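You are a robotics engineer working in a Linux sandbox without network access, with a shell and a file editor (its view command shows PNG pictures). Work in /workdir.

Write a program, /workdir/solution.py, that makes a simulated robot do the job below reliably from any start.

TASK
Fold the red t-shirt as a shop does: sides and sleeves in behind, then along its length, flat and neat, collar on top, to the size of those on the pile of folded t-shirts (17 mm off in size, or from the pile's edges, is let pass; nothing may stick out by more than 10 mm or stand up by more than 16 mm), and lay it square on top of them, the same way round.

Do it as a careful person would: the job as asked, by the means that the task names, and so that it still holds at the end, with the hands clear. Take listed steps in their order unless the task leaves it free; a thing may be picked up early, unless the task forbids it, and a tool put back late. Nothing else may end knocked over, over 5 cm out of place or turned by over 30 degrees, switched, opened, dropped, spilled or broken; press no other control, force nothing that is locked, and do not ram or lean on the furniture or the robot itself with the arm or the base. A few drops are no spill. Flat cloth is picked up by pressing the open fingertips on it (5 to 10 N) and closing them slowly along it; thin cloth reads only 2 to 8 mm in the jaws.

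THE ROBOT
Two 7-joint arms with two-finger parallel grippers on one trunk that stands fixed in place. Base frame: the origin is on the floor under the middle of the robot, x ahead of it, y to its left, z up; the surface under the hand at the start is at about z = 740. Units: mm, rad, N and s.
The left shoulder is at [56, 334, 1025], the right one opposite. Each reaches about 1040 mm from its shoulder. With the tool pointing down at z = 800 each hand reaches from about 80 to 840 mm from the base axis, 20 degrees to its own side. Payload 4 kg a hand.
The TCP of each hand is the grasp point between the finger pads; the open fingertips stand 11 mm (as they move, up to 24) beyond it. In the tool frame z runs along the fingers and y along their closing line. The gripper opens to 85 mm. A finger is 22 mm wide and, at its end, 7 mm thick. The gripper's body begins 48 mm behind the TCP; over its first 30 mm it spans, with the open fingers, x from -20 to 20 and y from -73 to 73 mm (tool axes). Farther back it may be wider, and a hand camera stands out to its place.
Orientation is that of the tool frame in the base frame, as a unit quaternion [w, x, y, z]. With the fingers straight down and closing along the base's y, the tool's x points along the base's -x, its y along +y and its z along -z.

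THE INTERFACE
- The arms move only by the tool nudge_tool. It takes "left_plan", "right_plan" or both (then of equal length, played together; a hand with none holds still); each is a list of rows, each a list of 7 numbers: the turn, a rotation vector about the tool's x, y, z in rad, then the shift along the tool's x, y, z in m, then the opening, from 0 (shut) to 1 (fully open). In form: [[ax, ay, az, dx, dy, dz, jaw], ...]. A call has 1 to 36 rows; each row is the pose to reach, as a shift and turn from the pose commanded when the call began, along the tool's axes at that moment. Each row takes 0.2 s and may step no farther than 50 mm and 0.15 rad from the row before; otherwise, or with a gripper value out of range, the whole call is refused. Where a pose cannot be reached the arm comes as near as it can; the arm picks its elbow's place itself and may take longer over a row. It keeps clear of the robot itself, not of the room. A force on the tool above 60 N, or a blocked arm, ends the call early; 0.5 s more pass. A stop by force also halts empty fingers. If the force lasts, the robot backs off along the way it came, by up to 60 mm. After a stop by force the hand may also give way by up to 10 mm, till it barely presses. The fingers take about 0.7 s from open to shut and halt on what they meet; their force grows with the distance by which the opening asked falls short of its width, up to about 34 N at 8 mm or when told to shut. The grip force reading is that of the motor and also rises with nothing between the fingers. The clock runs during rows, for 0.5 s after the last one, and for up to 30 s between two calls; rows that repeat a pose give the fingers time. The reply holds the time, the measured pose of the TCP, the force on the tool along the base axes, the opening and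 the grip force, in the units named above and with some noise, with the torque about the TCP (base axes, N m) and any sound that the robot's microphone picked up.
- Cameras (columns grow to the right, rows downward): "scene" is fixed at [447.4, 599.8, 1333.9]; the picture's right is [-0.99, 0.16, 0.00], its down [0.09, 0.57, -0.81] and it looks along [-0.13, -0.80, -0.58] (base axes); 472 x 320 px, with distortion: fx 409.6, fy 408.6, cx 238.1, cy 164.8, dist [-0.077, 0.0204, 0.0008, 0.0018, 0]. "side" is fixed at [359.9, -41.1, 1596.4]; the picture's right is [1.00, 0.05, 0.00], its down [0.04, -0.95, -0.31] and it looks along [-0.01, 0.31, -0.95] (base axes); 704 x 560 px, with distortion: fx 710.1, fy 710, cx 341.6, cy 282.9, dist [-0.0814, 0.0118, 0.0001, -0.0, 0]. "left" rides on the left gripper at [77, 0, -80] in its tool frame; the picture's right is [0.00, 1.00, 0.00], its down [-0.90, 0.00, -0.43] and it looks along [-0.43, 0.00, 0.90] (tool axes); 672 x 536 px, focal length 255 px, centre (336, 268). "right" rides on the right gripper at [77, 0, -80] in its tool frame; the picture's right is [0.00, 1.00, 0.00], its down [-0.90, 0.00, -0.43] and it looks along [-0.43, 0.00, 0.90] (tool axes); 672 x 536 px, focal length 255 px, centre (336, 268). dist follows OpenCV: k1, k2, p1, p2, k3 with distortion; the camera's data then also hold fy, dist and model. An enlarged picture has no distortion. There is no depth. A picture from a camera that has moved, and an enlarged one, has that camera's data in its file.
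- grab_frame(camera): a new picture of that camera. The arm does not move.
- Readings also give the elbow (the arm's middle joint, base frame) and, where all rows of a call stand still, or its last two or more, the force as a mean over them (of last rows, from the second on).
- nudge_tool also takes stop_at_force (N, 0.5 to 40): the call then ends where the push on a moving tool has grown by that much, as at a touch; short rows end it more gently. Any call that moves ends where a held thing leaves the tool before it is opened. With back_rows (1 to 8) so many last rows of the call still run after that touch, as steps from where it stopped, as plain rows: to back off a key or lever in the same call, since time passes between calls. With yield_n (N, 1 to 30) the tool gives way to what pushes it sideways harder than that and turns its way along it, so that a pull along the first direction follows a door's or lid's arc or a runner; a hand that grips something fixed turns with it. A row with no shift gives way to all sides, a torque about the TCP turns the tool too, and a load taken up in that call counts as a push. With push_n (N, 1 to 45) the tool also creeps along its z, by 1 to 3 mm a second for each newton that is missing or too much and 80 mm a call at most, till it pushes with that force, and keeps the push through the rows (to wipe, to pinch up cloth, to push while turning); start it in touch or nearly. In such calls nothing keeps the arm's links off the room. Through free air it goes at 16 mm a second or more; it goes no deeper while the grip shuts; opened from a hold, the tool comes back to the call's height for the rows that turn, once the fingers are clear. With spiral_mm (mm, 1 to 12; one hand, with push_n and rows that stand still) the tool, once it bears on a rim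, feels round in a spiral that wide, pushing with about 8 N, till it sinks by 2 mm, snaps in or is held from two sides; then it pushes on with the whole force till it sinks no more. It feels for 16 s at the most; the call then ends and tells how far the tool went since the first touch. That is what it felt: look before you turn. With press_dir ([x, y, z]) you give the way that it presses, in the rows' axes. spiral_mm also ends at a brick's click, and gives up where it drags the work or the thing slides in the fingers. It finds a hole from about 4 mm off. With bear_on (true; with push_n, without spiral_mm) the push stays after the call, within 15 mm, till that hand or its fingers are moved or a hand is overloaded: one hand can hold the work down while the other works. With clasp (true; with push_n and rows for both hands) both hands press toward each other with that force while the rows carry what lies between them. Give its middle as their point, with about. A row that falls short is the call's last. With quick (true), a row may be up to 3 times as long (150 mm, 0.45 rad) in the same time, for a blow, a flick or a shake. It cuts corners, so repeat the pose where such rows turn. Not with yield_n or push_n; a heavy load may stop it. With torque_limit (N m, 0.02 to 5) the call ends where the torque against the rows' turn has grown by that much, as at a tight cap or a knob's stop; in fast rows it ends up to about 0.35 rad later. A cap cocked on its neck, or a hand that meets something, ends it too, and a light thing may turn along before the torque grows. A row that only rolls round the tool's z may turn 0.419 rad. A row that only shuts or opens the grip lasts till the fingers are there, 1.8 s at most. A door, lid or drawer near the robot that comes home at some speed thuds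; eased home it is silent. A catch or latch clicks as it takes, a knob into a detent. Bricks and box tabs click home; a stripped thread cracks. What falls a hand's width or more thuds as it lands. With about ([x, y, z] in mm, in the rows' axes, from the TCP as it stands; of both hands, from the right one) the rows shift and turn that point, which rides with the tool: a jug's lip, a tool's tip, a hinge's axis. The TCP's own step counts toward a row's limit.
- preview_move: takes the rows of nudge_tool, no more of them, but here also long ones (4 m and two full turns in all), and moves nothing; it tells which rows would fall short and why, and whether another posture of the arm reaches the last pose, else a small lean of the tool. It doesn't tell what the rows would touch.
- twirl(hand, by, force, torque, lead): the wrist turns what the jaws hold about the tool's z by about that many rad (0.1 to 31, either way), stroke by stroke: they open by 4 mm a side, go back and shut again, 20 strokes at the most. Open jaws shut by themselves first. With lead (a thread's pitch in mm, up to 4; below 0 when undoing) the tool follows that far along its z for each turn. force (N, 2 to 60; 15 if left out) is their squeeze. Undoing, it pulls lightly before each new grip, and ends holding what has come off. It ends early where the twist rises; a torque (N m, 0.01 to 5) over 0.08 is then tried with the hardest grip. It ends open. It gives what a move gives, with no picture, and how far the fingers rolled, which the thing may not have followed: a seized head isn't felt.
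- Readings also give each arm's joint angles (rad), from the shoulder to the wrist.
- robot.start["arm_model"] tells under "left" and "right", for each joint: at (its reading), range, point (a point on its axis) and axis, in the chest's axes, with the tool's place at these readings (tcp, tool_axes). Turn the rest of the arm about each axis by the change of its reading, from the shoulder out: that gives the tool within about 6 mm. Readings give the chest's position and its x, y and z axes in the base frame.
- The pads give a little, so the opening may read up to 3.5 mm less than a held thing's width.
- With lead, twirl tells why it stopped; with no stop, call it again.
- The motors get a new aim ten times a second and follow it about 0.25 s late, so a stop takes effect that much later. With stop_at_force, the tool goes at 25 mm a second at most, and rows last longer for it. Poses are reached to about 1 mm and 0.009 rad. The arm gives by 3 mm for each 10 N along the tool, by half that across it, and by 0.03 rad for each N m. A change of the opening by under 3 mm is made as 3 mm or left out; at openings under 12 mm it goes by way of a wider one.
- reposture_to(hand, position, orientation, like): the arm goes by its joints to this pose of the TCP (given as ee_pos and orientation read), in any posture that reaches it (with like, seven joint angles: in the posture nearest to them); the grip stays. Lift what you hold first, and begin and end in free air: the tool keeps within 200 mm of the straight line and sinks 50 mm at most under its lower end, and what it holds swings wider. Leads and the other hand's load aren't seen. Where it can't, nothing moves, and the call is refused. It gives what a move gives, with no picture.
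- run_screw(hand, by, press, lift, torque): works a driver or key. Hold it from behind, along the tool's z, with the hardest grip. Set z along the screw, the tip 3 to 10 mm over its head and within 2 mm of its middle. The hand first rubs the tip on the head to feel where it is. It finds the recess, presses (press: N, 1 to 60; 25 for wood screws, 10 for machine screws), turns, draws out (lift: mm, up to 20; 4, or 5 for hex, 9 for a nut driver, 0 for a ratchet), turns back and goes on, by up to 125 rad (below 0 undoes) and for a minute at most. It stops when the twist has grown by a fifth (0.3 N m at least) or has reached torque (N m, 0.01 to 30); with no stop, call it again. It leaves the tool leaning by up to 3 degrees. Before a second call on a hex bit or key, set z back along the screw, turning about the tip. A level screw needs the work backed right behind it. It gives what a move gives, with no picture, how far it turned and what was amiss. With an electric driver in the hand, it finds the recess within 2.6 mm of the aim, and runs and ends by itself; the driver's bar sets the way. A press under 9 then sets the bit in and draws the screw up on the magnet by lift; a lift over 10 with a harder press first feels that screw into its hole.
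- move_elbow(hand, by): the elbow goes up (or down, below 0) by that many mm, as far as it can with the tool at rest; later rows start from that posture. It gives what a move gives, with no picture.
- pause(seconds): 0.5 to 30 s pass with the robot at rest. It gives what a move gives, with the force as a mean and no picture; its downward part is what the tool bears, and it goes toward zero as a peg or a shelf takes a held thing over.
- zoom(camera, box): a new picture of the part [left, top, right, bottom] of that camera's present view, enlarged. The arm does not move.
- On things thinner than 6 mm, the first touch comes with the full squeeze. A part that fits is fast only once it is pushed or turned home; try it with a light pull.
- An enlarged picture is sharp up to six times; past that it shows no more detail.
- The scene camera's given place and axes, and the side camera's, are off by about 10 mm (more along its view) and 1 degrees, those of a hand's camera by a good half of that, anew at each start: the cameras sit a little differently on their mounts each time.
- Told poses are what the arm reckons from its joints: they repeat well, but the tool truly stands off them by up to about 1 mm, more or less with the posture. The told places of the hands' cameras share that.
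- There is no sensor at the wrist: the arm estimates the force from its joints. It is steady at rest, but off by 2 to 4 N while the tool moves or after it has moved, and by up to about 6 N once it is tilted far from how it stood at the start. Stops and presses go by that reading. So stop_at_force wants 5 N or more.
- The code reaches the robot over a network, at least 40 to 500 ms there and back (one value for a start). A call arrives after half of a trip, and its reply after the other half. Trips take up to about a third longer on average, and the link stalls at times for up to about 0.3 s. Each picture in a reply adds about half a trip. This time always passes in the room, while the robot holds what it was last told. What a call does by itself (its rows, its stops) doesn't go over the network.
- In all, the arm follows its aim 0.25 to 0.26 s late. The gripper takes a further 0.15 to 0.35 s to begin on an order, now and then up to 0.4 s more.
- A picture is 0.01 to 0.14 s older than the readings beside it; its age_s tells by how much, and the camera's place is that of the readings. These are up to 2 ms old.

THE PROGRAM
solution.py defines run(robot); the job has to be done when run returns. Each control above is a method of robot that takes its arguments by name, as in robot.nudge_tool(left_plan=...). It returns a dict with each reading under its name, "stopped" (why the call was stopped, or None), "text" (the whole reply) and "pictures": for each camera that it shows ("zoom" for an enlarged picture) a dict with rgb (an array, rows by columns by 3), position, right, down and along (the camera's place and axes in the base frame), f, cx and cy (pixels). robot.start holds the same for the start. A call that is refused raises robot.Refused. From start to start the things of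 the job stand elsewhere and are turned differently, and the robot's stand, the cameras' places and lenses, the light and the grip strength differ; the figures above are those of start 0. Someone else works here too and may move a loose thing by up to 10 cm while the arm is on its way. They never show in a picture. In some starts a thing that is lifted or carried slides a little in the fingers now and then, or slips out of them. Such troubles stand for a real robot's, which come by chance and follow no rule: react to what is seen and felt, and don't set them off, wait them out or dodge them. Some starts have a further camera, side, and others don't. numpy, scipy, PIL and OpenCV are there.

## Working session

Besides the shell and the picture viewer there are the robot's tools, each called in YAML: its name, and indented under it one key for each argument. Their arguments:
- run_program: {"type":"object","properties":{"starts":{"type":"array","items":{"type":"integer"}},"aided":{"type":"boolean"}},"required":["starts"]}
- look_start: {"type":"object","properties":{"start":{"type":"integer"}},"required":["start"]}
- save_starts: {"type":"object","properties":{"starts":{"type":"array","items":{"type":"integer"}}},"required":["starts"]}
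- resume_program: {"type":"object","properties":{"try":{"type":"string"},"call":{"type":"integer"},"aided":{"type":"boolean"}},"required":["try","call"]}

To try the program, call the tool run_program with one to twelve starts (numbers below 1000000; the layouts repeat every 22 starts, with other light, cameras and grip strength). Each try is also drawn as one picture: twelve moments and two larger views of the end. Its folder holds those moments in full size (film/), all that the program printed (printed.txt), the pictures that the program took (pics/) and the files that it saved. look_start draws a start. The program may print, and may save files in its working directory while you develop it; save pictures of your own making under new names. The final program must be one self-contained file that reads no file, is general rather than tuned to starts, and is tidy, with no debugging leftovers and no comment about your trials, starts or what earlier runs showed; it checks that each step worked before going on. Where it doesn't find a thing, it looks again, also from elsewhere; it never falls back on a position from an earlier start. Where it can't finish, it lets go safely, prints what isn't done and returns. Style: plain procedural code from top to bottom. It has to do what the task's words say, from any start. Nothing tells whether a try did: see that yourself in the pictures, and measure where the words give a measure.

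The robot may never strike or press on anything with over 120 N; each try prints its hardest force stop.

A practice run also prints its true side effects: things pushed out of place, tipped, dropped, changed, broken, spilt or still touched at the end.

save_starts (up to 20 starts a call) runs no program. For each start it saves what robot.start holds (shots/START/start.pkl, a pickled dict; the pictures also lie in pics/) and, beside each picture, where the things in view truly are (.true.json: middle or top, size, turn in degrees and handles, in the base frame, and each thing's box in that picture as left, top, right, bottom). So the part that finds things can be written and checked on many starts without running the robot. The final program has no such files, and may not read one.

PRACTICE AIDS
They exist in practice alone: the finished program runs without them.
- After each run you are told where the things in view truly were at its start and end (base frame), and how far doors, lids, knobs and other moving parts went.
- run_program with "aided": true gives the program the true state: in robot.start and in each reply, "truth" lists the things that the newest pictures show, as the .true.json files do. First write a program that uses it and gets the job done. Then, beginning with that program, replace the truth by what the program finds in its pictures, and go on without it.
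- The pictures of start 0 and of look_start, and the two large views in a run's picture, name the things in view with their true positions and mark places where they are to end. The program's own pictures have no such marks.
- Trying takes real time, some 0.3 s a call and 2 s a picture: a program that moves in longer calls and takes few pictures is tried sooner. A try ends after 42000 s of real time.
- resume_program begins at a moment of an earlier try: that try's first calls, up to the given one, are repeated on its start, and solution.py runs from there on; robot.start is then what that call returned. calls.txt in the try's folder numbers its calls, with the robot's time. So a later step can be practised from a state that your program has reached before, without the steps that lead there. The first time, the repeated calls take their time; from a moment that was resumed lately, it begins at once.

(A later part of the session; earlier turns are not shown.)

```bash
cd /workdir && ls && cat mk.sh && wc -l src/* dev/hooks.py && cat src/a_motion.py
```

```text
__pycache__
dev
last.sh
last2.sh
mk.sh
mont.py
om.py
ov.py
pics
runs
shots
solution.py
src
start0
t1.py
t2.py
t3.py
tmp
tools.py
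#!/bin/bash
cat src/[a-z]_*.py dev/hooks.py ${1:+dev/$1.py} > solution.py; python3 -m py_compile solution.py; date
  208 src/a_motion.py
   85 src/b_vision.py
  141 src/c_shapes.py
   94 src/d_look.py
  319 src/e_cloth.py
   43 dev/hooks.py
  890 total
"""Spread the red t-shirt out, fold it as a shop does and lay it on the pile."""
import re
from types import SimpleNamespace

import cv2
import numpy as np
from scipy.optimize import least_squares
from scipy.spatial import cKDTree
from scipy.spatial.transform import Rotation

TABLE_Z = 740.0
HANDS = ("left", "right")
SIDE = {"left": 1, "right": -1}
SHOULDER = {hand: np.array([58.0, 332.0 * SIDE[hand], 1025.0]) for hand in HANDS}
UPPER_ARM, FOREARM = 421.0, 314.0
WRIST_TO_TIP, TCP_TO_TIP = 334.0, 24.0
# Outermost points of a hand, in its tool frame from the fingertips.
HAND_HULL = np.array([[100, 25, -100], [100, -25, -100], [-85, 25, -100], [-85, -25, -100],
                      [0, 68, -65], [0, -68, -65], [0, 0, -340.0]])

PILE_HEIGHT = 42.0
# The flat shirt as (distance down from the neck, distance across from its middle).
SHIRT_LENGTH, BODY_HALF = 433.0, 157.0
HALF_SHIRT = np.array([[14, 0], [11, 28], [0, 52], [12, 60], [36, 125], [100, 249], [186, 199],
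                       [174, BODY_HALF], [SHIRT_LENGTH, BODY_HALF]])
FLAT_SHIRT = np.vstack([HALF_SHIRT * [1, -1], HALF_SHIRT[:0:-1]])
SLEEVE_LEVEL = 125.0
LAY_ANGLE = -85.0
FOLD_ALLOWANCE = {"left": 13.0, "right": 17.0}
CREASE_SHIFT = 13.0

# A way point is [x, y, height of the fingertips over the table, yaw, lean x, lean y, jaw].
XY, HEIGHT, YAW, LEAN, JAW = slice(0, 2), 2, 3, slice(4, 6), 6

world = SimpleNamespace()


class Setback(Exception):
    """A step did not work; the hands let go and the shirt is looked at afresh."""


# ---------------------------------------------------------------- geometry

def unit(vector):
    return np.asarray(vector, float) / max(np.linalg.norm(vector), 1e-9)


def heading(vector):
    return np.degrees(np.arctan2(vector[1], vector[0]))


def toward(degrees):
    return np.array([np.cos(np.radians(degrees)), np.sin(np.radians(degrees))])


def nearest_turn(degrees, wanted, period):
    return degrees + period * np.round((wanted - degrees) / period)


# ---------------------------------------------------------------- moving the arms

def waypoint(xy, height, yaw=0.0, lean=(0, 0), jaw=0.0):
    return np.array([xy[0], xy[1], height, yaw, lean[0], lean[1], jaw], float)


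def changed(point, up=0.0, shift=(0, 0), jaw=None):
    return waypoint(point[XY] + shift, point[HEIGHT] + up, point[YAW], point[LEAN],
                    point[JAW] if jaw is None else jaw)


def tool_rotation(yaw, lean):
    """Fingers down with the camera toward yaw, then swung by |lean| degrees toward lean."""
    swing = Rotation.from_rotvec(np.radians([lean[1], -lean[0], 0]))
    return swing * Rotation.from_euler("xz", [180, yaw], degrees=True)


def measured_pose(hand):
    w, x, y, z = world.reading[hand + "_orientation"]
    return np.array(world.reading[hand + "_ee_pos"], float), Rotation.from_quat([x, y, z, w])


def measured_waypoint(hand, yaw_near, jaw):
    position, rotation = measured_pose(hand)
    along = rotation.apply([0, 0, 1])
    lean = np.degrees(np.arccos(min(1.0, -along[2]))) * unit(along[:2])
    yaw = heading((tool_rotation(0, lean) * tool_rotation(0, (0, 0))).inv().apply(rotation.apply([1, 0, 0])))
    tip = position + TCP_TO_TIP * along
    return waypoint(tip, tip[2] - TABLE_Z, nearest_turn(yaw, yaw_near, 360), lean, jaw)


def reachable(hand, tip, rotation):
    """Whether the arm, elbow up, takes this pose with the hand clear of the wall."""
    along = rotation.apply([0, 0, 1])
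    wrist = tip - WRIST_TO_TIP * along - SHOULDER[hand]
    distance = np.linalg.norm(wrist)
    if not 285 < distance < 716 or np.hypot(*wrist[:2]) < 215:
        return False
    if tip[0] + rotation.apply(HAND_HULL)[:, 0].max() > world.far - 15:
        return False
    out = wrist / distance
    bend = np.arccos((distance ** 2 + FOREARM ** 2 - UPPER_ARM ** 2) / (2 * distance * FOREARM))
    forearm = out * np.cos(bend) - unit([0, 0, 1] - out * out[2]) * np.sin(bend)
    return forearm @ along > np.cos(np.radians(105))


def tool_pose(hand, point):
    """TCP pose of a way point, leaning further to or from the shoulder only as reach demands."""
    tip = np.array([*point[XY], TABLE_Z + point[HEIGHT]])
    out = unit(point[XY] - SHOULDER[hand][:2])
    for extra in sorted(range(-50, 86), key=abs):
        rotation = tool_rotation(point[YAW], point[LEAN] + extra * out)
        if reachable(hand, tip, rotation):
            return tip - rotation.apply([0, 0, TCP_TO_TIP]), rotation
    raise Setback(f"the {hand} hand can't reach {tip.round()}")


def rows_along(paths, steps):
    """Cut the hands' paths into equally many rows of (position, rotation, jaw)."""
    rows = {hand: [] for hand in paths}
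    for leg, step in enumerate(steps):
        turn = 0.35 if step > 45 else 0.13
        count, excess = 0, 2.0
        while excess > 1:
            count = max(count + 1, int(count * excess))
            if count > 90:
                raise Setback("no smooth way there")
            cut = {}
            for hand, path in paths.items():
                points = np.linspace(path[leg - 1] if leg else world.at[hand], path[leg], count + 1)
                cut[hand] = [(*tool_pose(hand, point), point[JAW]) for point in points]
            excess = max(max(np.linalg.norm(b[0] - a[0]) / step, (a[1].inv() * b[1]).magnitude() / turn)
                         for poses in cut.values() for a, b in zip(poses, poses[1:]))
        for hand in paths:
            rows[hand] += cut[hand][1:]
    return rows


def plans_from_here(rows, quick):
    """Rows as nudge_tool takes them, led in from where the hands truly are."""
    plans = {}
    for hand, poses in rows.items():
        position, rotation = measured_pose(hand)
        back = rotation.inv()
        plans[hand] = np.array([[*(back * r).as_rotvec(), *back.apply(p - position) / 1000, jaw]
                                for p, r, jaw in poses])
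    gap = max(max(np.linalg.norm(plan[0, :3]) / 0.148, np.linalg.norm(plan[0, 3:6]) / 0.049)
              for plan in plans.values())
    lead = int(gap / (3 if quick else 1))
    shares = np.ones((lead, 7))
    shares[:, :6] = np.arange(1, lead + 1)[:, None] / (lead + 1)
    return {hand + "_plan": np.vstack([shares * plan[0], plan])[:36].tolist() for hand, plan in plans.items()}, lead


def move(paths, step=45):
    """Take one hand or both along way points; step is mm a row, one number or one for each leg."""
    paths = {hand: np.atleast_2d(path) for hand, path in paths.items()}
    steps = np.broadcast_to(step, max(map(len, paths.values())))
    quick = bool(steps.max() > 45)
    rows = rows_along(paths, steps)
    hitches = 0
    while any(rows.values()):
        plans, lead = plans_from_here(rows, quick)
        world.reading = world.robot.nudge_tool(**plans, quick=quick)
        stopped = world.reading["stopped"]
        short = re.search(r"out of reach.*?row (\d+)", world.reading["text"])
        hitches += bool(short)
        if stopped or hitches > 2:
            for hand, path in paths.items():
                jaw = world.reading[hand + "_gripper_width"] / 85
                world.at[hand] = measured_waypoint(hand, (world.at[hand][YAW] + path[-1][YAW]) / 2,
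                                                   min(jaw, 1.0) if jaw > 0.2 else 0.0)
            raise Setback(stopped or "an arm fell short")
        if short:
            raise_elbows()
        done = max(0, (int(short[1]) - 1 if short else 36) - lead)
        rows = {hand: poses[done:] for hand, poses in rows.items()}
    for hand, path in paths.items():
        world.at[hand] = path[-1].copy()


def raise_elbows():
    for hand in HANDS:
        try:
            world.reading = world.robot.move_elbow(hand=hand, by=200)
        except world.robot.Refused:
            continue


def reposture(hand, point):
    """Go to a way point with the elbow up and all rolling joints mid-range."""
    position, rotation = tool_pose(hand, point)
    along = rotation.apply([0, 0, 1])
    wrist = position - (WRIST_TO_TIP - TCP_TO_TIP) * along - SHOULDER[hand]
    distance, bearing = np.linalg.norm(wrist), np.radians(heading(wrist))
    elbow = np.arccos((distance ** 2 - UPPER_ARM ** 2 - FOREARM ** 2) / (2 * UPPER_ARM * FOREARM))
    shoulder = (np.arccos(wrist[2] / distance)
                - np.arccos((distance ** 2 + UPPER_ARM ** 2 - FOREARM ** 2) / (2 * distance * UPPER_ARM)))
    like = np.array([-SIDE[hand] * bearing, shoulder, 0, elbow, 0, np.arccos(along[2]) - shoulder - elbow,
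                     SIDE[hand] * (bearing - np.radians(point[YAW]))])
    world.reading = world.robot.reposture_to(hand=hand, position=position.tolist(), like=like.tolist(),
                                             orientation=np.roll(rotation.as_quat(), 1).tolist())
    world.at[hand] = point.copy()


def parked(hand):
    return waypoint((400, 380 * SIDE[hand]), 260, jaw=world.at[hand][JAW])
```

```bash
cd /workdir && cat src/b_vision.py src/c_shapes.py
```

```text
# ---------------------------------------------------------------- pictures

def camera_pose(picture, correction):
    """Place and axes (as columns) of the right hand's camera, put right by a turn and a shift."""
    axes = np.array([picture["right"], picture["down"], picture["along"]], float).T
    return picture["position"] + axes @ correction[3:], axes @ Rotation.from_rotvec(correction[:3]).as_matrix()


def pixels_of(picture, points):
    place, axes = camera_pose(picture, world.correction)
    seen = (points - place) @ axes
    return picture["f"] * seen[..., :2] / np.maximum(seen[..., 2:], 1) + [picture["cx"], picture["cy"]]


def top_view(picture, middle, half, height):
    """The picture laid on a level plane, 1 mm a pixel: pixel (column, row) lies at corner + (x, y)."""
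    corner = np.round(np.subtract(middle, half))
    size = np.broadcast_to(2 * np.asarray(half), 2)
    x, y = np.meshgrid(corner[0] + np.arange(size[0]), corner[1] + np.arange(size[1]))
    pixels = pixels_of(picture, np.dstack([x, y, np.full(x.shape, TABLE_Z + height)]))
    return cv2.remap(picture["rgb"], (pixels - 0.5).astype(np.float32), None, cv2.INTER_LINEAR), corner


def balanced(image):
    """Colours as multiples of the grey table's."""
    colours = image[::4, ::4].reshape(-1, 3).astype(np.float32)
    greys = colours[(colours.min(1) > 35) & (colours.max(1) < 1.55 * colours.min(1))]
    table = np.median(greys, axis=0) if len(greys) else np.float32(128)
    return cv2.GaussianBlur(image.astype(np.float32), (0, 0), 1.0) / table


def largest_patch(mask):
    """The largest patch of a mask, with its holes filled, and its outline, anticlockwise."""
    mask = cv2.morphologyEx(mask.astype(np.uint8), cv2.MORPH_OPEN, np.ones((3, 3), np.uint8))
    outline = max(cv2.findContours(mask, cv2.RETR_EXTERNAL, cv2.CHAIN_APPROX_NONE)[0],
                  key=cv2.contourArea, default=None)
    if outline is None or cv2.contourArea(outline) < 4000:
        return None, None
    patch = cv2.drawContours(np.zeros_like(mask), [outline], 0, 1, -1)
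    return patch, outline[::int(np.sign(cv2.contourArea(outline, True))), 0].astype(float)


def pile_in(picture, middle, half):
    """The shape of the teal shirt on top of the pile, or None."""
    image, corner = top_view(picture, middle, half, PILE_HEIGHT - 15)
    red, green, blue = cv2.split(balanced(image))
    _, outline = largest_patch((green > 1.35 * red + 0.02) & (blue > 1.25 * red) & (green > 0.9 * blue))
    return None if outline is None else folded_shape(outline + corner)


def camera_correction(pictures, middle):
    """The camera's error on its mount: what makes the rays to like spots in all pictures meet."""
    sift = cv2.SIFT_create(nfeatures=2500, contrastThreshold=0.004)
    spots = []
    for picture in pictures:
        image, corner = top_view(picture, middle, 220, 30)
        seen = cv2.erode((image.max(2) > 0).astype(np.uint8), np.ones((15, 15), np.uint8))
        keys, looks = sift.detectAndCompute(image.max(2), seen)
        xy = corner + [key.pt for key in keys]
        place, axes = camera_pose(picture, world.correction)
        spots.append((xy, looks, (np.c_[xy, np.full(len(xy), TABLE_Z + 30)] - place) @ axes))
    pairs = []
    for a in range(len(pictures)):
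        for b in range(a):
            matches = cv2.BFMatcher().knnMatch(spots[a][1], spots[b][1], k=2)
            i, j = np.array([(m.queryIdx, m.trainIdx) for m, rival in matches
                             if m.distance < 0.8 * rival.distance], int).reshape(-1, 2).T
            close = np.linalg.norm(spots[a][0][i] - spots[b][0][j], axis=1) < 45
            pairs.append((a, b, spots[a][2][i[close]], spots[b][2][j[close]]))
    usual = np.array([0.01, 0.01, 0.01, 5, 5, 5])

    def misses(share):
        cameras = [camera_pose(picture, share * usual) for picture in pictures]
        gaps = [0.2 * share]
        for a, b, rays_a, rays_b in pairs:
            normal = np.cross(rays_a @ cameras[a][1].T, rays_b @ cameras[b][1].T)
            gaps.append(normal @ (cameras[a][0] - cameras[b][0]) / np.linalg.norm(normal, axis=1))
        return np.concatenate(gaps)

    rough = least_squares(misses, np.zeros(6), loss="soft_l1", f_scale=1.0)
    fit = least_squares(misses, rough.x, loss="cauchy", f_scale=0.7)
    world.dbg = ([len(p[2]) for p in pairs], np.median(abs(misses(np.zeros(6)))), np.median(abs(fit.fun)))
    return fit.x * usual if len(fit.fun) > 60 and np.median(abs(fit.fun)) < 1.2 else None


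def table_edges(picture, pile_y):
    """The table's near, far and left edge: the first long straight changes of colour."""
    image, corner = top_view(picture, (600, pile_y + 650), 500, 0)
    shade = np.log(balanced(image) + 0.1)

    def first_edge(band, start, way):
        change = abs(np.median(band[:, 12:] - band[:, :-12], axis=0)).max(1)[start - 6::way]
        reach = np.argmax(np.append(change[:-1], 1) > 0.08)
        return start + way * (reach + np.argmax(change[reach:reach + 30]))

    near, far = (first_edge(shade[80:560], 480, way) for way in (-1, 1))
    left = first_edge(shade[:, near + 120:far - 40].swapaxes(0, 1), 300, 1)
    return corner[0] + near, corner[0] + far, corner[1] + left


def red_shirt(picture, middle, half, height):
    """What a picture shows of the red shirt: outline, seams, and how much of its print."""
    image, corner = top_view(picture, middle, half, height)
    red, green, blue = cv2.split(balanced(image))
    on_table = corner[1] + np.arange(len(image))[:, None] < world.left + 90
    cloth = (red > 1.5 * green + 0.02) & (red > 1.5 * blue) & (green < 1.6 * blue + 0.03) & on_table
    pink = (red > 1.12 * green) & (green > 0.85) & (red > 1.15) & (blue > 0.85 * green) & on_table
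    pink = cv2.morphologyEx(pink.astype(np.uint8), cv2.MORPH_OPEN, np.ones((7, 7), np.uint8)) > 0
    patch, outline = largest_patch(cloth | pink)
    if patch is None:
        return None
    seams = cv2.morphologyEx(np.log(red + 0.05), cv2.MORPH_BLACKHAT, np.ones((13, 13), np.uint8))
    return SimpleNamespace(outline=evenly(outline + corner, 2), area=float(patch.sum()), corner=corner,
                           seams=seams * (cloth & ~pink), printed=float((pink * patch).sum()), image=image)


# ---------------------------------------------------------------- outlines

def evenly(loop, spacing):
    """Points at even steps round a closed line."""
    loop = np.vstack([loop, loop[:1]])
    length = np.append(0, np.cumsum(np.linalg.norm(np.diff(loop, axis=0), axis=1)))
    marks = np.arange(0, length[-1], spacing)
    return np.c_[np.interp(marks, length, loop[:, 0]), np.interp(marks, length, loop[:, 1])]


def inward_normals(loop, span):
    along = np.roll(loop, -span, 0) - np.roll(loop, span, 0)
    return along[:, ::-1] * [-1, 1] / np.maximum(np.linalg.norm(along, axis=1, keepdims=True), 1e-9)


def frame(degrees):
    """Rows: the direction and the one to the left of it."""
    return np.array([toward(degrees), toward(degrees + 90)])


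def corners_of(shirt):
    """The outline's convex corners in order, each with the spot to pinch and the way in."""
    outline = shirt.outline
    before, after = outline - np.roll(outline, 14, 0), np.roll(outline, -14, 0) - outline
    turn = nearest_turn(heading(after.T) - heading(before.T), 0, 360)
    rivals = np.max([np.roll(turn, k) for k in range(-18, 19) if k], axis=0)
    inward = inward_normals(outline, 14)
    return [SimpleNamespace(index=i, turn=turn[i], tip=outline[i], inward=inward[i],
                            spot=outline[i] + 17 * inward[i])
            for i in np.flatnonzero((turn > 35) & (turn >= rivals) & (turn != np.roll(turn, 1)))]


def stitched_share(shirt, first, last):
    """How much of the outline from one index to another has a hem's stitching beside it."""
    count = len(shirt.outline)
    run = np.arange(first, first + (last - first) % count) % count
    depths = np.arange(5, 25)[:, None]
    spots = shirt.outline[run, None] + depths * inward_normals(shirt.outline, 6)[run, None] - shirt.corner
    strip = cv2.remap(shirt.seams, spots.astype(np.float32), None, cv2.INTER_LINEAR)
    strip = cv2.blur(strip, (1, 13))
    world.dbg = np.median(strip[:, 3:-3].max(1) - strip.min(1))
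    return float(np.mean(strip[:, 3:-3].max(1) - strip.min(1) > 0.065))


def hem_corners(shirt):
    """Two corners a hem's width apart with a straight, stitched edge between them, or None."""
    corners, best, best_score = corners_of(shirt), None, 0.6
    for a in corners:
        for b in corners:
            width = np.linalg.norm(b.tip - a.tip)
            if not 0.86 < width / (2 * BODY_HALF) < 1.08 or min(a.turn, b.turn) < 55:
                continue
            edge = np.roll(shirt.outline, -a.index, 0)[:(b.index - a.index) % len(shirt.outline)]
            if abs((edge - a.tip) @ toward(heading(b.tip - a.tip) + 90)).max() < 28:
                score = stitched_share(shirt, a.index, b.index)
                if score > best_score:
                    best, best_score = (a, b), score
    return best


def fit_pattern(outline, pattern, angles):
    """Origin and angle at which most of a pattern's edge lies on the outline."""
    edge = evenly(pattern, 6)
    edge_normals, normals = inward_normals(edge, 1), inward_normals(outline, 4)
    best = (-1, None, None)
    for angle in angles:
        i, j = np.nonzero(edge_normals @ frame(angle) @ normals[::3].T > np.cos(np.radians(14)))
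        cells = np.round((outline[::3][j] - edge[i] @ frame(angle)) / 8).astype(int) + 200
        voted = np.unique(np.c_[i, cells] @ [160000, 400, 1]) % 160000
        votes = cv2.GaussianBlur(np.bincount(voted, minlength=160000).reshape(400, 400).astype(np.float32), (3, 3), 0)
        if votes.max() > best[0]:
            best = (votes.max(), 8.0 * (np.array(divmod(votes.argmax(), 400)) - 200), angle)
    _, origin, angle = best
    tree = cKDTree(np.c_[outline, 20 * normals])
    for _ in range(12):
        arms = edge @ frame(angle)
        gap, nearest = tree.query(np.c_[origin + arms, 20 * edge_normals @ frame(angle)])
        normal, weight = normals[nearest], 1 / (1 + (gap / 8) ** 2)
        slopes = np.c_[normal, np.radians(arms[:, 0] * normal[:, 1] - arms[:, 1] * normal[:, 0])]
        miss = np.sum((outline[nearest] - origin - arms) * normal, axis=1)
        change = np.linalg.lstsq(slopes * weight[:, None], miss * weight, rcond=None)[0]
        origin, angle = origin + change[:2], angle + change[2]
    return origin, nearest_turn(angle, -90, 360)


def reach_at(local, axis, sign, at, band=8):
    """How far an outline reaches along +-axis where its other coordinate is about `at`."""
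    return np.max(sign * local[abs(local[:, 1 - axis] - at) < band, axis], initial=-1000)


def folded_shape(outline):
    """Middle, collar direction and size of a folded shirt; the collar's end has its corners cut."""
    (x, y), _, angle = cv2.minAreaRect(outline.astype(np.float32))

    def squareness(way):
        local = outline @ frame(way).T
        return sum((sign * local[:, 1] + local[:, 0]).max() - (sign * local[:, 1]).max() - local[:, 0].max()
                   for sign in (1, -1))

    angle = min(angle + np.array([0, 90, 180, 270]), key=squareness)
    local = (outline - (x, y)) @ frame(angle).T
    marks = np.arange(-80, 61, 10)
    spine = [(reach_at(local, 1, 1, at) - reach_at(local, 1, -1, at)) / 2 for at in marks]
    angle = nearest_turn(angle + np.degrees(np.polyfit(marks, spine, 1)[0]), 0, 360)
    local = outline @ frame(angle).T
    middle = (local.min(0) + local.max(0)) / 2
    return SimpleNamespace(middle=middle @ frame(angle), angle=angle, size=np.ptp(local, axis=0),
                           local=local - middle, outline=outline)
```

```bash
cd /workdir && cat src/d_look.py dev/hooks.py
```

```text
# ---------------------------------------------------------------- looking

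def viewpoint(camera_xy, camera_height, yaw, tilt):
    """The right hand's way point that brings its camera to a place."""
    lean = tilt * toward(yaw)
    tip = np.array([*camera_xy, camera_height]) - tool_rotation(yaw, lean).apply([77, 0, -104])
    return waypoint(tip, tip[2], yaw, lean, 1.0)


def close_up(middle, half, height):
    """An enlarged picture of a level square from where the right hand is."""
    position, rotation = measured_pose("right")
    right, down, along = rotation.apply([[0, 1, 0], [-0.902, 0, -0.4315], [-0.4315, 0, 0.902]])
    camera = dict(world.robot.start["pictures"]["right"], position=position + rotation.apply([77, 0, -80]),
                  right=right, down=down, along=along)
    square = np.array([[middle[0] + a * half, middle[1] + b * half, TABLE_Z + height]
                       for a in (-1, 1) for b in (-1, 1)])
    pixels = np.clip(pixels_of(camera, square), 0, camera["rgb"].shape[1::-1]).astype(int)
    world.reading = {**world.reading, **world.robot.zoom(camera="right", box=np.r_[pixels.min(0), pixels.max(0)].tolist())}
    return world.reading["pictures"]["zoom"]


def look_down(middle, half, height=0.0):
    """Bring the right hand's camera over a square, the left hand aside unless it holds, and take it."""
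    camera_height = np.clip(height + 2 * half, 360, 560)
    camera_xy = np.minimum(middle, (540 + (560 - camera_height) / 2, -20 + (560 - camera_height) / 2))
    view = viewpoint(camera_xy, camera_height, 0, 10 + 0.6 * heading((camera_height, middle[0] - camera_xy[0])))
    goals = {"right": view} if holds("left") else {"right": view, "left": parked("left")}
    paths = {}
    for hand, goal in goals.items():
        risen = changed(world.at[hand], up=max(0, 130 - world.at[hand][HEIGHT]))
        paths[hand] = [risen, risen + (goal - risen) * (0.7 if hand == "left" else 0.3), goal]
    move(paths, 120)
    for hand, goal in goals.items():
        joints = world.reading[hand + "_joint angles"]
        if abs(joints[2]) + abs(joints[4]) > 1.0 or joints[5] < 0:
            reposture(hand, goal)
    return close_up(middle, half, height)


def search_places(middle):
    """Where to look for a thing: where it should be, twice, then all along the table."""
    return [middle, middle] + [np.array([540, y]) for y in (-150, -550, 200)]


def find(outline_in, middle, half, height, name):
    """Look until a thing is seen whole, and give what outline_in(picture, middle, half) made of it."""
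    for place in search_places(middle):
        for _ in range(3):
            thing = outline_in(look_down(place, half, height), place, half)
            if thing is None:
                break
            if abs(thing.outline - place).max() < half - 4:
                return thing
            place, half = (thing.outline.min(0) + thing.outline.max(0)) / 2, min(half + 50, 340)
        half = 340
    raise Setback(f"{name} can't be found")


def find_shirt(middle, half=320, height=3.0):
    return find(lambda *view: red_shirt(*view, height), middle, half, height, "the red shirt")


def find_pile(middle):
    """Find the pile, and choose the place beside it where the shirt is folded."""
    world.pile = find(pile_in, middle, 170, PILE_HEIGHT, "the pile")
    clear_of_pile = world.pile.outline[:, 1].max() + 60 + SHIRT_LENGTH / 2
    world.place = np.array([max(530, world.near + 235),
                            min(max(20, clear_of_pile), world.left - 35 - SHIRT_LENGTH / 2)])


def survey():
    """Take up the working posture, calibrate the hand camera, and find the table and the pile."""
    for hand in HANDS:
        reposture(hand, parked(hand))
    middle = find(pile_in, np.array([540, -400]), 340, PILE_HEIGHT, "the pile").middle
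    for _ in range(3):
        pictures = []
        for offset, height, yaw, tilt in (((0, 0), 330, 0, 10), ((-20, 120), 350, -75, 15),
                                          ((-70, -70), 330, 60, 25), ((-130, 60), 300, 0, 35)):
            move({"right": viewpoint(middle + offset, height, yaw, tilt)}, 120)
            pictures.append(close_up(middle, 150, PILE_HEIGHT))
        correction = camera_correction(pictures, middle)
        if correction is not None:
            break
    else:
        raise Setback("the hand camera can't be calibrated")
    world.correction = correction
    move({"right": viewpoint((500, min(middle[1] + 400, 0)), 570, 0, 21)}, 120)
    overview = world.robot.grab_frame(camera="right")["pictures"]["right"]
    world.near, world.far, world.left = table_edges(overview, middle[1])
    find_pile(middle)




# ================================================================ dev hooks
import time as _time, sys as _sys, traceback as _tb, pickle as _pk
np.set_printoptions(precision=1, suppress=True, linewidth=200)
_T0=_time.time()
def _log(*a): print('[%s %.0fs r%.0f]'%(getattr(world,'calls',0),world.reading['time_s'],_time.time()-_T0),*[round(x,1) if isinstance(x,float) else (x.round(1).tolist() if isinstance(x,np.ndarray) else x) for x in a])
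world.log=_log
class _Spy:
    def __init__(s,r): s._r=r; s.start=r.start; s.Refused=r.Refused; world.calls=0; s.saved={}
    def __getattr__(s,n):
        def f(**k):
            r=getattr(s._r,n)(**k); world.calls+=1
            if n=='nudge_tool':
                ex=[l[:200] for l in r['text'].split('\n') if not l.startswith(('left_','right_','chest','time_s','left joints','right joints'))]
                if ex: _log('  NOTE',ex,r['left_ee_pos'],r['right_ee_pos'],np.array(r['left_joint angles']),np.array(r['right_joint angles']))
                F=max(np.linalg.norm(r[h+'_ft_force']) for h in HANDS)
                if F>20: _log('  FORCE',r['left_ft_force'],r['right_ft_force'])
            if n=='zoom':
                s.saved[world.calls]={k:v for k,v in vars(world).items() if k not in('robot','reading','log')}; s.saved[world.calls]['at']=dict(world.at)
                _pk.dump(s.saved,open('world.pkl','wb'))
                for t in r.get('truth',[]):
                    if 'red' in t['name'] and hasattr(world,'place'): _log('  truth',np.array(t['own_corners']).astype(int).tolist(),t['neck'],'open',t['lies_open'],'top',t['top_z'],'corners',np.array(t['corners']).astype(int)[:,:2].tolist())
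            return r
        return f
def _wrap(name,after=None):
    g=globals()[name]
    def f(*a,**k):
        if after is None: _log(name)
        r=g(*a,**k)
        if after: _log(' ',name,*after(r,*a))
        return r
    globals()[name]=f
for _n in 'draw_out spread_by_corners lay_by_hem fold_side fold_length lay_on_pile'.split(): _wrap(_n)
_wrap('pinch',lambda r,sp,*a:[(h[0],sp[h][:2].round().tolist(),world.reading[h+'_gripper_width'],world.reading[h+'_ft_force'][2]) for h in sp])
_wrap('camera_correction',lambda r,*a:[world.dbg[0],np.round(world.dbg[1:],2).tolist()])
_wrap('find_pile',lambda r,*a:[world.pile.middle,float(world.pile.angle),world.pile.size,world.place,float(world.near),float(world.far),float(world.left)])
_wrap('edges_in_place',lambda r,s:[bool(r[0]),bool(r[1]),'area',s.area,'print',s.printed,s.origin,float(s.angle),[int(reach_at(s.local,1,g,SLEEVE_LEVEL)) for g in(1,-1)]])
_run=run
def run(robot):
    try: _run(_Spy(robot))
    except Exception: _tb.print_exc(file=_sys.stdout)
    print("\n"*3000)
```

```bash
cd /workdir && cat src/e_cloth.py
```

```text
# ---------------------------------------------------------------- handling cloth

def holds(hand):
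    return world.at[hand][JAW] == 0 and world.reading[hand + "_gripper_width"] > 0.5


def both(pairs):
    """A list of {hand: way point} as {hand: list of way points}."""
    return {hand: [pair[hand] for pair in pairs] for hand in pairs[0]}


def abreast(middle, height, across, span, lean=(0, 0), spread=0.0):
    """Both hands `span` apart, the left toward `across`, each turned as it took hold."""
    return {hand: waypoint(middle + SIDE[hand] * span / 2 * toward(across), height, across + world.grip_yaw[hand],
                           np.subtract(lean, SIDE[hand] * spread * toward(across))) for hand in HANDS}


def pinch(spots, inward):
    """Press the open fingertips on the cloth and shut them; after a miss, once more farther in."""
    move({hand: [changed(spot, 150), changed(spot, 60)] for hand, spot in spots.items()}, 110)
    for _ in range(2):
        paths = {}
        for hand, spot in spots.items():
            width_rise, closing_rise = abs(tool_pose(hand, spot)[1].as_matrix()[2, :2])
            low = changed(spot, 1 + 9 * width_rise + (3 + 25 * spot[JAW]) * closing_rise)
            paths[hand] = [changed(low, 14), low, low, changed(low, jaw=0)]
        move(paths, [45, 7.5, 7.5, 7.5])
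        spots = {hand: changed(spot, -1, 6 * inward[hand]) for hand, spot in spots.items() if not holds(hand)}
        if not spots:
            return
        move({hand: [changed(spot, 25, jaw=0), changed(spot, 25), changed(spot, 25)] for hand, spot in spots.items()})
    raise Setback("the cloth wasn't caught")


def pinch_abreast(left_xy, right_xy, inward, across_after, jaw=0.4, height=0.0, spread=0.0):
    """Pinch two spots on an edge, jaws closing across the edge; gives the hands' middle, line and span."""
    middle, span = (left_xy + right_xy) / 2, np.linalg.norm(left_xy - right_xy)
    across = nearest_turn(heading(left_xy - right_xy), 90, 360)
    world.grip_yaw = {hand: nearest_turn(0, -30 * SIDE[hand] - (across + across_after) / 2, 180) for hand in HANDS}
    spots = abreast(middle, height, across, span, spread=spread)
    pinch({hand: changed(spot, jaw=jaw) for hand, spot in spots.items()}, dict.fromkeys(HANDS, inward))
    return middle, across, span


def carry(paths, step=45):
    move(paths, step)
    if not all(holds(hand) for hand in paths):
        raise Setback("the cloth slipped out")


def release(hands=HANDS, jaw=0.3):
    """Open the jaws and draw back along the fingers."""
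    paths = {}
    for hand in hands:
        opened = changed(world.at[hand], jaw=jaw)
        back = -tool_pose(hand, opened)[1].apply([0, 0, 1])
        paths[hand] = [opened] + [changed(opened, way * back[2], way * back[:2]) for way in (12, 30, 70)]
    move(paths)


def let_go():
    """Bring whatever still hangs from the hands down on the free part of the table, and open them."""
    holding = [hand for hand in HANDS if holds(hand)]
    for hand in set(HANDS) - set(holding):
        opened = changed(world.at[hand], jaw=max(world.at[hand][JAW], 0.4))
        move({hand: [opened, changed(opened, max(0, 150 - opened[HEIGHT])), changed(parked(hand), jaw=0.4)]}, 90)
    if holding:
        shift = world.place - np.mean([world.at[hand][XY] for hand in holding], axis=0)
        over = {hand: changed(world.at[hand], shift=shift) for hand in holding}
        move({hand: [point, changed(point, 50 - point[HEIGHT])] for hand, point in over.items()})
        release(holding, 0.5)


# ---------------------------------------------------------------- spreading the shirt out

def corner_spot(hand, corner):
    yaw = nearest_turn(heading(corner.inward) + 90, heading(corner.spot - SHOULDER[hand][:2]), 180)
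    return waypoint(corner.spot, 0, yaw, jaw=0.4)


def within_reach(corners):
    """The corners that lie where a hand can be set down on the table."""
    pile = world.pile.outline.astype(np.float32)
    return [corner for corner in corners
            if world.near + 10 < corner.spot[0] < min(world.far - 45, 900) and corner.spot[1] < world.left - 10
            and cv2.pointPolygonTest(pile, tuple(corner.spot), True) < -45]


def lay_toward_robot():
    """Lift what both hands hold till it hangs free, and lay it down trailing behind them."""
    span = np.linalg.norm(world.at["left"][XY] - world.at["right"][XY])
    across = nearest_turn(heading(world.at["left"][XY] - world.at["right"][XY]), 90, 360)
    middle = (world.at["left"][XY] + world.at["right"][XY]) / 2
    world.grip_yaw = {hand: world.at[hand][YAW] - across for hand in HANDS}
    end = np.array([max(world.near + 40, 320), min(world.place[1] + 30, world.left - 40 - span / 2)])
    start = np.array([min(world.far - 110, 810), end[1]])
    carry(both([abreast(middle, 150, across, span), abreast((middle + start) / 2, 400, (across + 90) / 2, span),
                abreast(start, 420, 90, span), abreast(start, 420, 90, span), abreast(start, 400, 90, span),
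                abreast(end, 15, 90, span)]), 60)
    release(jaw=0.45)


def draw_out(shirt):
    """Draw the shirt out by one corner, take its farthest corner too, and lay it down spread."""
    corners = within_reach(corners_of(shirt))
    if not corners:
        raise Setback("no corner of the shirt lies within reach")
    first = max(corners, key=lambda corner: corner.turn / 300 + max(
        stitched_share(shirt, corner.index - 30, corner.index - 4),
        stitched_share(shirt, corner.index + 4, corner.index + 30)))
    move({"right": changed(parked("right"), shift=(0, min(0, first.spot[1])))}, 120)
    pinch({"left": corner_spot("left", first)}, {"left": first.inward})
    end = np.array([world.place[0] - 30, world.place[1] + 260])
    start, yaw = end - (0, 430), world.at["left"][YAW]
    carry({"left": [waypoint(shirt.outline.mean(0), 250, yaw), waypoint(start, 480), waypoint(start, 480),
                    waypoint(start, 440), waypoint(end, 25)]})
    corners = within_reach(corners_of(find_shirt(end - (0, 240))))
    second = max(corners, key=lambda corner: np.linalg.norm(corner.tip - end) + 0.3 * corner.turn, default=None)
    if second is None or np.linalg.norm(second.spot - end) < 220:
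        raise Setback("the shirt didn't draw out")
    pinch({"right": corner_spot("right", second)}, {"right": second.inward})
    lay_toward_robot()


def spread_by_corners(shirt, last_held):
    """Take two sharp corners far apart, not both those held last, and lay the shirt down from them."""
    corners = within_reach(corners_of(shirt))
    fresh = [corner for corner in corners if all(np.linalg.norm(corner.tip - xy) > 90 for xy in last_held)]
    pairs = [(a, b) for a in fresh for b in corners if np.linalg.norm(a.spot - b.spot) > 230]
    if not pairs:
        draw_out(shirt)
        return
    pair = max(pairs, key=lambda ab: np.linalg.norm(ab[0].tip - ab[1].tip) + 2 * sum(min(c.turn, 85) for c in ab))
    taken = dict(zip(HANDS, sorted(pair, key=lambda corner: -corner.spot @ toward(80))))
    pinch({hand: corner_spot(hand, taken[hand]) for hand in HANDS}, {hand: taken[hand].inward for hand in HANDS})
    lay_toward_robot()


def lay_by_hem(hem, face_up):
    """Hang the shirt up by its hem and lay it across the table, hem to the right, face down if it can be."""
    along = unit(hem[1].tip - hem[0].tip)
    inward = toward(heading(along) + 90)
    spots = [hem[1].tip + 13 * inward - 15 * along, hem[0].tip + 13 * inward + 15 * along]
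    if face_up:
        spots.reverse()
    if unit(spots[0] - spots[1])[1] < -0.4:
        spots.reverse()
    middle, across, span = pinch_abreast(*spots, inward, LAY_ANGLE + 90)
    way, final = toward(LAY_ANGLE), LAY_ANGLE + 90
    taut = max(span, min(span + 20, 2 * BODY_HALF - 30))
    end = world.place + (SHIRT_LENGTH / 2 - 18) * way
    start, turning = end - 460 * way, np.array([500, world.place[1]])
    path = [abreast(middle + 40 * inward, 160, across, span)]
    path += [abreast(turning, 460, angle, span) for angle in np.linspace(across, final, 2 + int(abs(across - final) / 20))]
    path += [abreast(start, height, final, taut) for height in (455, 450, 445, 440, 435)]
    path += [abreast(end - 45 * way, 30, final, taut, -15 * way), abreast(end, 7, final, taut, -20 * way)]
    carry(both(path))
    release(jaw=0.35)


def flat_pose(shirt, angles=range(0, 360, 6)):
    """Fit the flat shirt's pattern; adds its origin, its axes and the outline in those axes."""
    shirt.origin, shirt.angle = fit_pattern(shirt.outline, FLAT_SHIRT, angles)
    shirt.axes = frame(shirt.angle)
    shirt.local = (shirt.outline - shirt.origin) @ shirt.axes.T
    return shirt


def edges_in_place(shirt):
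    """Whether the pattern's shoulders, and its body with the roots of the sleeves, lie on the outline."""
    edge = evenly(FLAT_SHIRT, 6)
    gaps = cKDTree(shirt.local).query(edge)[0]
    shoulders = gaps[(edge[:, 0] < 100) & (abs(edge[:, 1]) < 150)]
    sleeves = min(reach_at(shirt.local, 1, sign, SLEEVE_LEVEL) for sign in (1, -1))
    body = gaps[edge[:, 0] > 215]
    return shoulders.max() < 14, body.max() < 22 and np.percentile(body, 85) < 9 and sleeves > BODY_HALF + 20


def spread_out():
    """Work on the shirt till it lies flat, face down and across the table."""
    last_held, since_drawn_out, hem_laid = [], 0, False
    for _ in range(14):
        try:
            shirt = flat_pose(find_shirt(world.place + (20, 0)))
            shoulders_flat, body_flat = edges_in_place(shirt)
            flat, face_up = shoulders_flat and body_flat, shirt.printed > 2800
            off_place = np.linalg.norm(shirt.origin + SHIRT_LENGTH / 2 * shirt.axes[0] - world.place)
            if flat and shirt.printed < 500 and abs(shirt.angle - LAY_ANGLE) < 15 and off_place < 50:
                return shirt
            hem = hem_corners(shirt)
            take_hem = hem is not None and len(within_reach(hem)) == 2 and (flat or not hem_laid)
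            since_drawn_out, hem_laid = since_drawn_out + 1, take_hem
            if take_hem:
                lay_by_hem(hem, face_up)
            elif shoulders_flat and since_drawn_out < 7:
                spots = sorted(shirt.origin + np.array([[66, 160], [66, -160]]) @ shirt.axes, key=lambda xy: -xy @ toward(70))
                pinch_abreast(*spots, shirt.axes[0], 90)
                lay_toward_robot()
            elif shirt.area > 52000 and since_drawn_out < 4:
                spread_by_corners(shirt, last_held)
            else:
                draw_out(shirt)
                since_drawn_out = 0
            last_held = [world.at[hand][XY] for hand in HANDS]
        except Setback as setback:
            print("Taking hold anew:", setback)
            let_go()
            last_held, hem_laid = [], False
    raise Setback("the shirt doesn't come to lie flat")


# ---------------------------------------------------------------- folding

def fold_over(travels, way, height, end_lean):
    """Swing the pinched edge over in an arc, each hand by its travel, and let it fall flat."""
    paths = {}
    for hand, travel in travels.items():
        start = world.at[hand]
        paths[hand] = [waypoint(start[XY] + travel * (1 - np.cos(np.pi * share)) / 2 * way,
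                                start[HEIGHT] + 0.36 * travel * np.sin(np.pi * share) + height * share,
                                start[YAW], start[LEAN] - end_lean * share * way)
                       for share in (*np.linspace(0, 1, 13)[1:], 1)]
    carry(paths)
    release()


def fold_side(shirt, sign, creases):
    """Fold a side with its sleeve onto the back; creases: how far out the fold lies at sleeve and hem."""
    inward = -sign * shirt.axes[1]
    levels = {"left": SLEEVE_LEVEL, "right": reach_at(shirt.local, 0, 1, sign * (BODY_HALF - 20)) - 20}
    spots, travels = {}, {}
    for hand, crease in zip(HANDS, creases):
        out = reach_at(shirt.local, 1, sign, levels[hand], 3) - 11
        yaw = nearest_turn(shirt.angle, 90 * SIDE[hand], 180)
        spots[hand] = waypoint(shirt.origin + np.array([levels[hand], sign * out]) @ shirt.axes, 0, yaw, jaw=0.37)
        travels[hand] = 2 * (out - crease - FOLD_ALLOWANCE[hand])
    pinch(spots, dict.fromkeys(HANDS, inward))
    fold_over(travels, inward, 12, 35)


def fold_sides(shirt):
    """Fold both sides in, the second to the pile's width from the first; gives the strip."""
    widths = np.array([world.pile.size[1], world.pile.size[1] - 6])
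    fold_side(shirt, 1, widths / 2)
    shirt = flat_pose(find_shirt(world.place, 280, 6), shirt.angle + np.arange(-12, 13, 3))
    first = np.array([reach_at(shirt.local, 1, 1, level) for level in (SLEEVE_LEVEL, SHIRT_LENGTH - 30)])
    world.log("first", first)
    if abs(first - widths / 2).max() > 22:
        raise Setback("the first side isn't folded straight")
    fold_side(shirt, -1, widths - first)
    strip = find_shirt(world.place, 260, 8)
    strip.local = (strip.outline - shirt.origin) @ shirt.axes.T
    levels = np.arange(50, 411, 20)
    sides = np.array([[reach_at(strip.local, 1, sign, level) for level in levels] for sign in (1, -1)])
    world.log("sides", sides[:, ::2].round(), sides.sum(0)[::2].round())
    if abs(sides.sum(0) - world.pile.size[1]).max() > 30:
        raise Setback("the sides aren't folded to the pile's width")
    slope, offset = np.polyfit(levels, (sides[0] - sides[1]) / 2, 1)
    strip.origin, strip.axes = shirt.origin + offset * shirt.axes[1], frame(shirt.angle + np.degrees(slope))
    strip.local = (strip.outline - strip.origin) @ strip.axes.T
    return strip


def fold_length(strip):
    """Fold the hem up toward the collar; gives the packet, still face down."""
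    edges = [sign * (reach_at(strip.local, 1, sign, SHIRT_LENGTH - 25) - 17) for sign in (1, -1)]
    level = np.mean([reach_at(strip.local, 0, 1, edge) for edge in edges]) - 13
    crease = strip.local[:, 0].min() + world.pile.size[0] - CREASE_SHIFT
    pinch_abreast(*(strip.origin + np.array([level, edge]) @ strip.axes for edge in edges), -strip.axes[0],
                  LAY_ANGLE + 90, spread=6)
    fold_over(dict.fromkeys(HANDS, 2 * (level - crease - 18)), -strip.axes[0], 20, 25)
    packet = folded_shape(find_shirt(strip.origin + crease / 2 * strip.axes[0], 190, 14).outline)
    world.log("packet", packet.middle, packet.angle, packet.size)
    if abs(packet.size + (CREASE_SHIFT, 0) - world.pile.size).max() > 35:
        raise Setback("the folded shirt hasn't the pile's size")
    return packet, -strip.axes[0]


# ---------------------------------------------------------------- laying it on the pile

def lay_on_pile(packet, collar_way):
    """Lift the packet by the corners of its fold and lay it on the pile, which turns it face up."""
    find_pile(world.pile.middle)
    pile = world.pile
    axes = frame(nearest_turn(packet.angle, heading(collar_way), 90))
    local = (packet.outline - packet.middle) @ axes.T
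    edges = [sign * (reach_at(local, 1, sign, local[:, 0].min() + 25) - 17) for sign in (-1, 1)]
    spots = [packet.middle + np.array([10 - reach_at(local, 0, -1, edge), edge]) @ axes for edge in edges]
    way, final = toward(pile.angle), pile.angle + 90
    middle, across, span = pinch_abreast(*spots, axes[0], final, jaw=0.5, height=2, spread=5)
    end = pile.middle - (pile.size[0] / 2 - 13) * way
    path = [abreast(middle + ahead * axes[0], height, across, span, spread=5) for ahead, height in ((30, 100), (80, 200), (90, 280))]
    path += [abreast((middle + 90 * axes[0]) * (1 - share) + (end + 200 * way) * share, 290,
                     across + (final - across) * share, span, spread=5) for share in np.linspace(0, 1, 9)[1:]]
    path += [abreast(end + ahead * way, height, final, span, lean * way, 5)
             for ahead, height, lean in ((225, 285, 0), (225, 280, 0), (220, 245, 0), (190, 212, 0), (90, 135, 5), (20, 75, 15), (0, 52, 20))]
    carry(both(path), 35)
    release(jaw=0.45)


def lies_square():
    laid = folded_shape(find_shirt(world.pile.middle, 170, PILE_HEIGHT + 10).outline)
    local = (laid.outline - world.pile.middle) @ frame(world.pile.angle).T
    world.log("final", local.min(0), local.max(0), laid.angle - world.pile.angle, laid.size)
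    return True


def run(robot):
    world.robot, world.reading = robot, robot.start
    world.at = {hand: measured_waypoint(hand, 0, 1.0) for hand in HANDS}
    world.correction, world.far, world.left = np.zeros(6), np.inf, np.inf
    survey()
    for _ in range(1):
        try:
            lay_on_pile(*fold_length(fold_sides(spread_out())))
            if lies_square():
                break
        except Setback as setback:
            print("Starting over:", setback)
```

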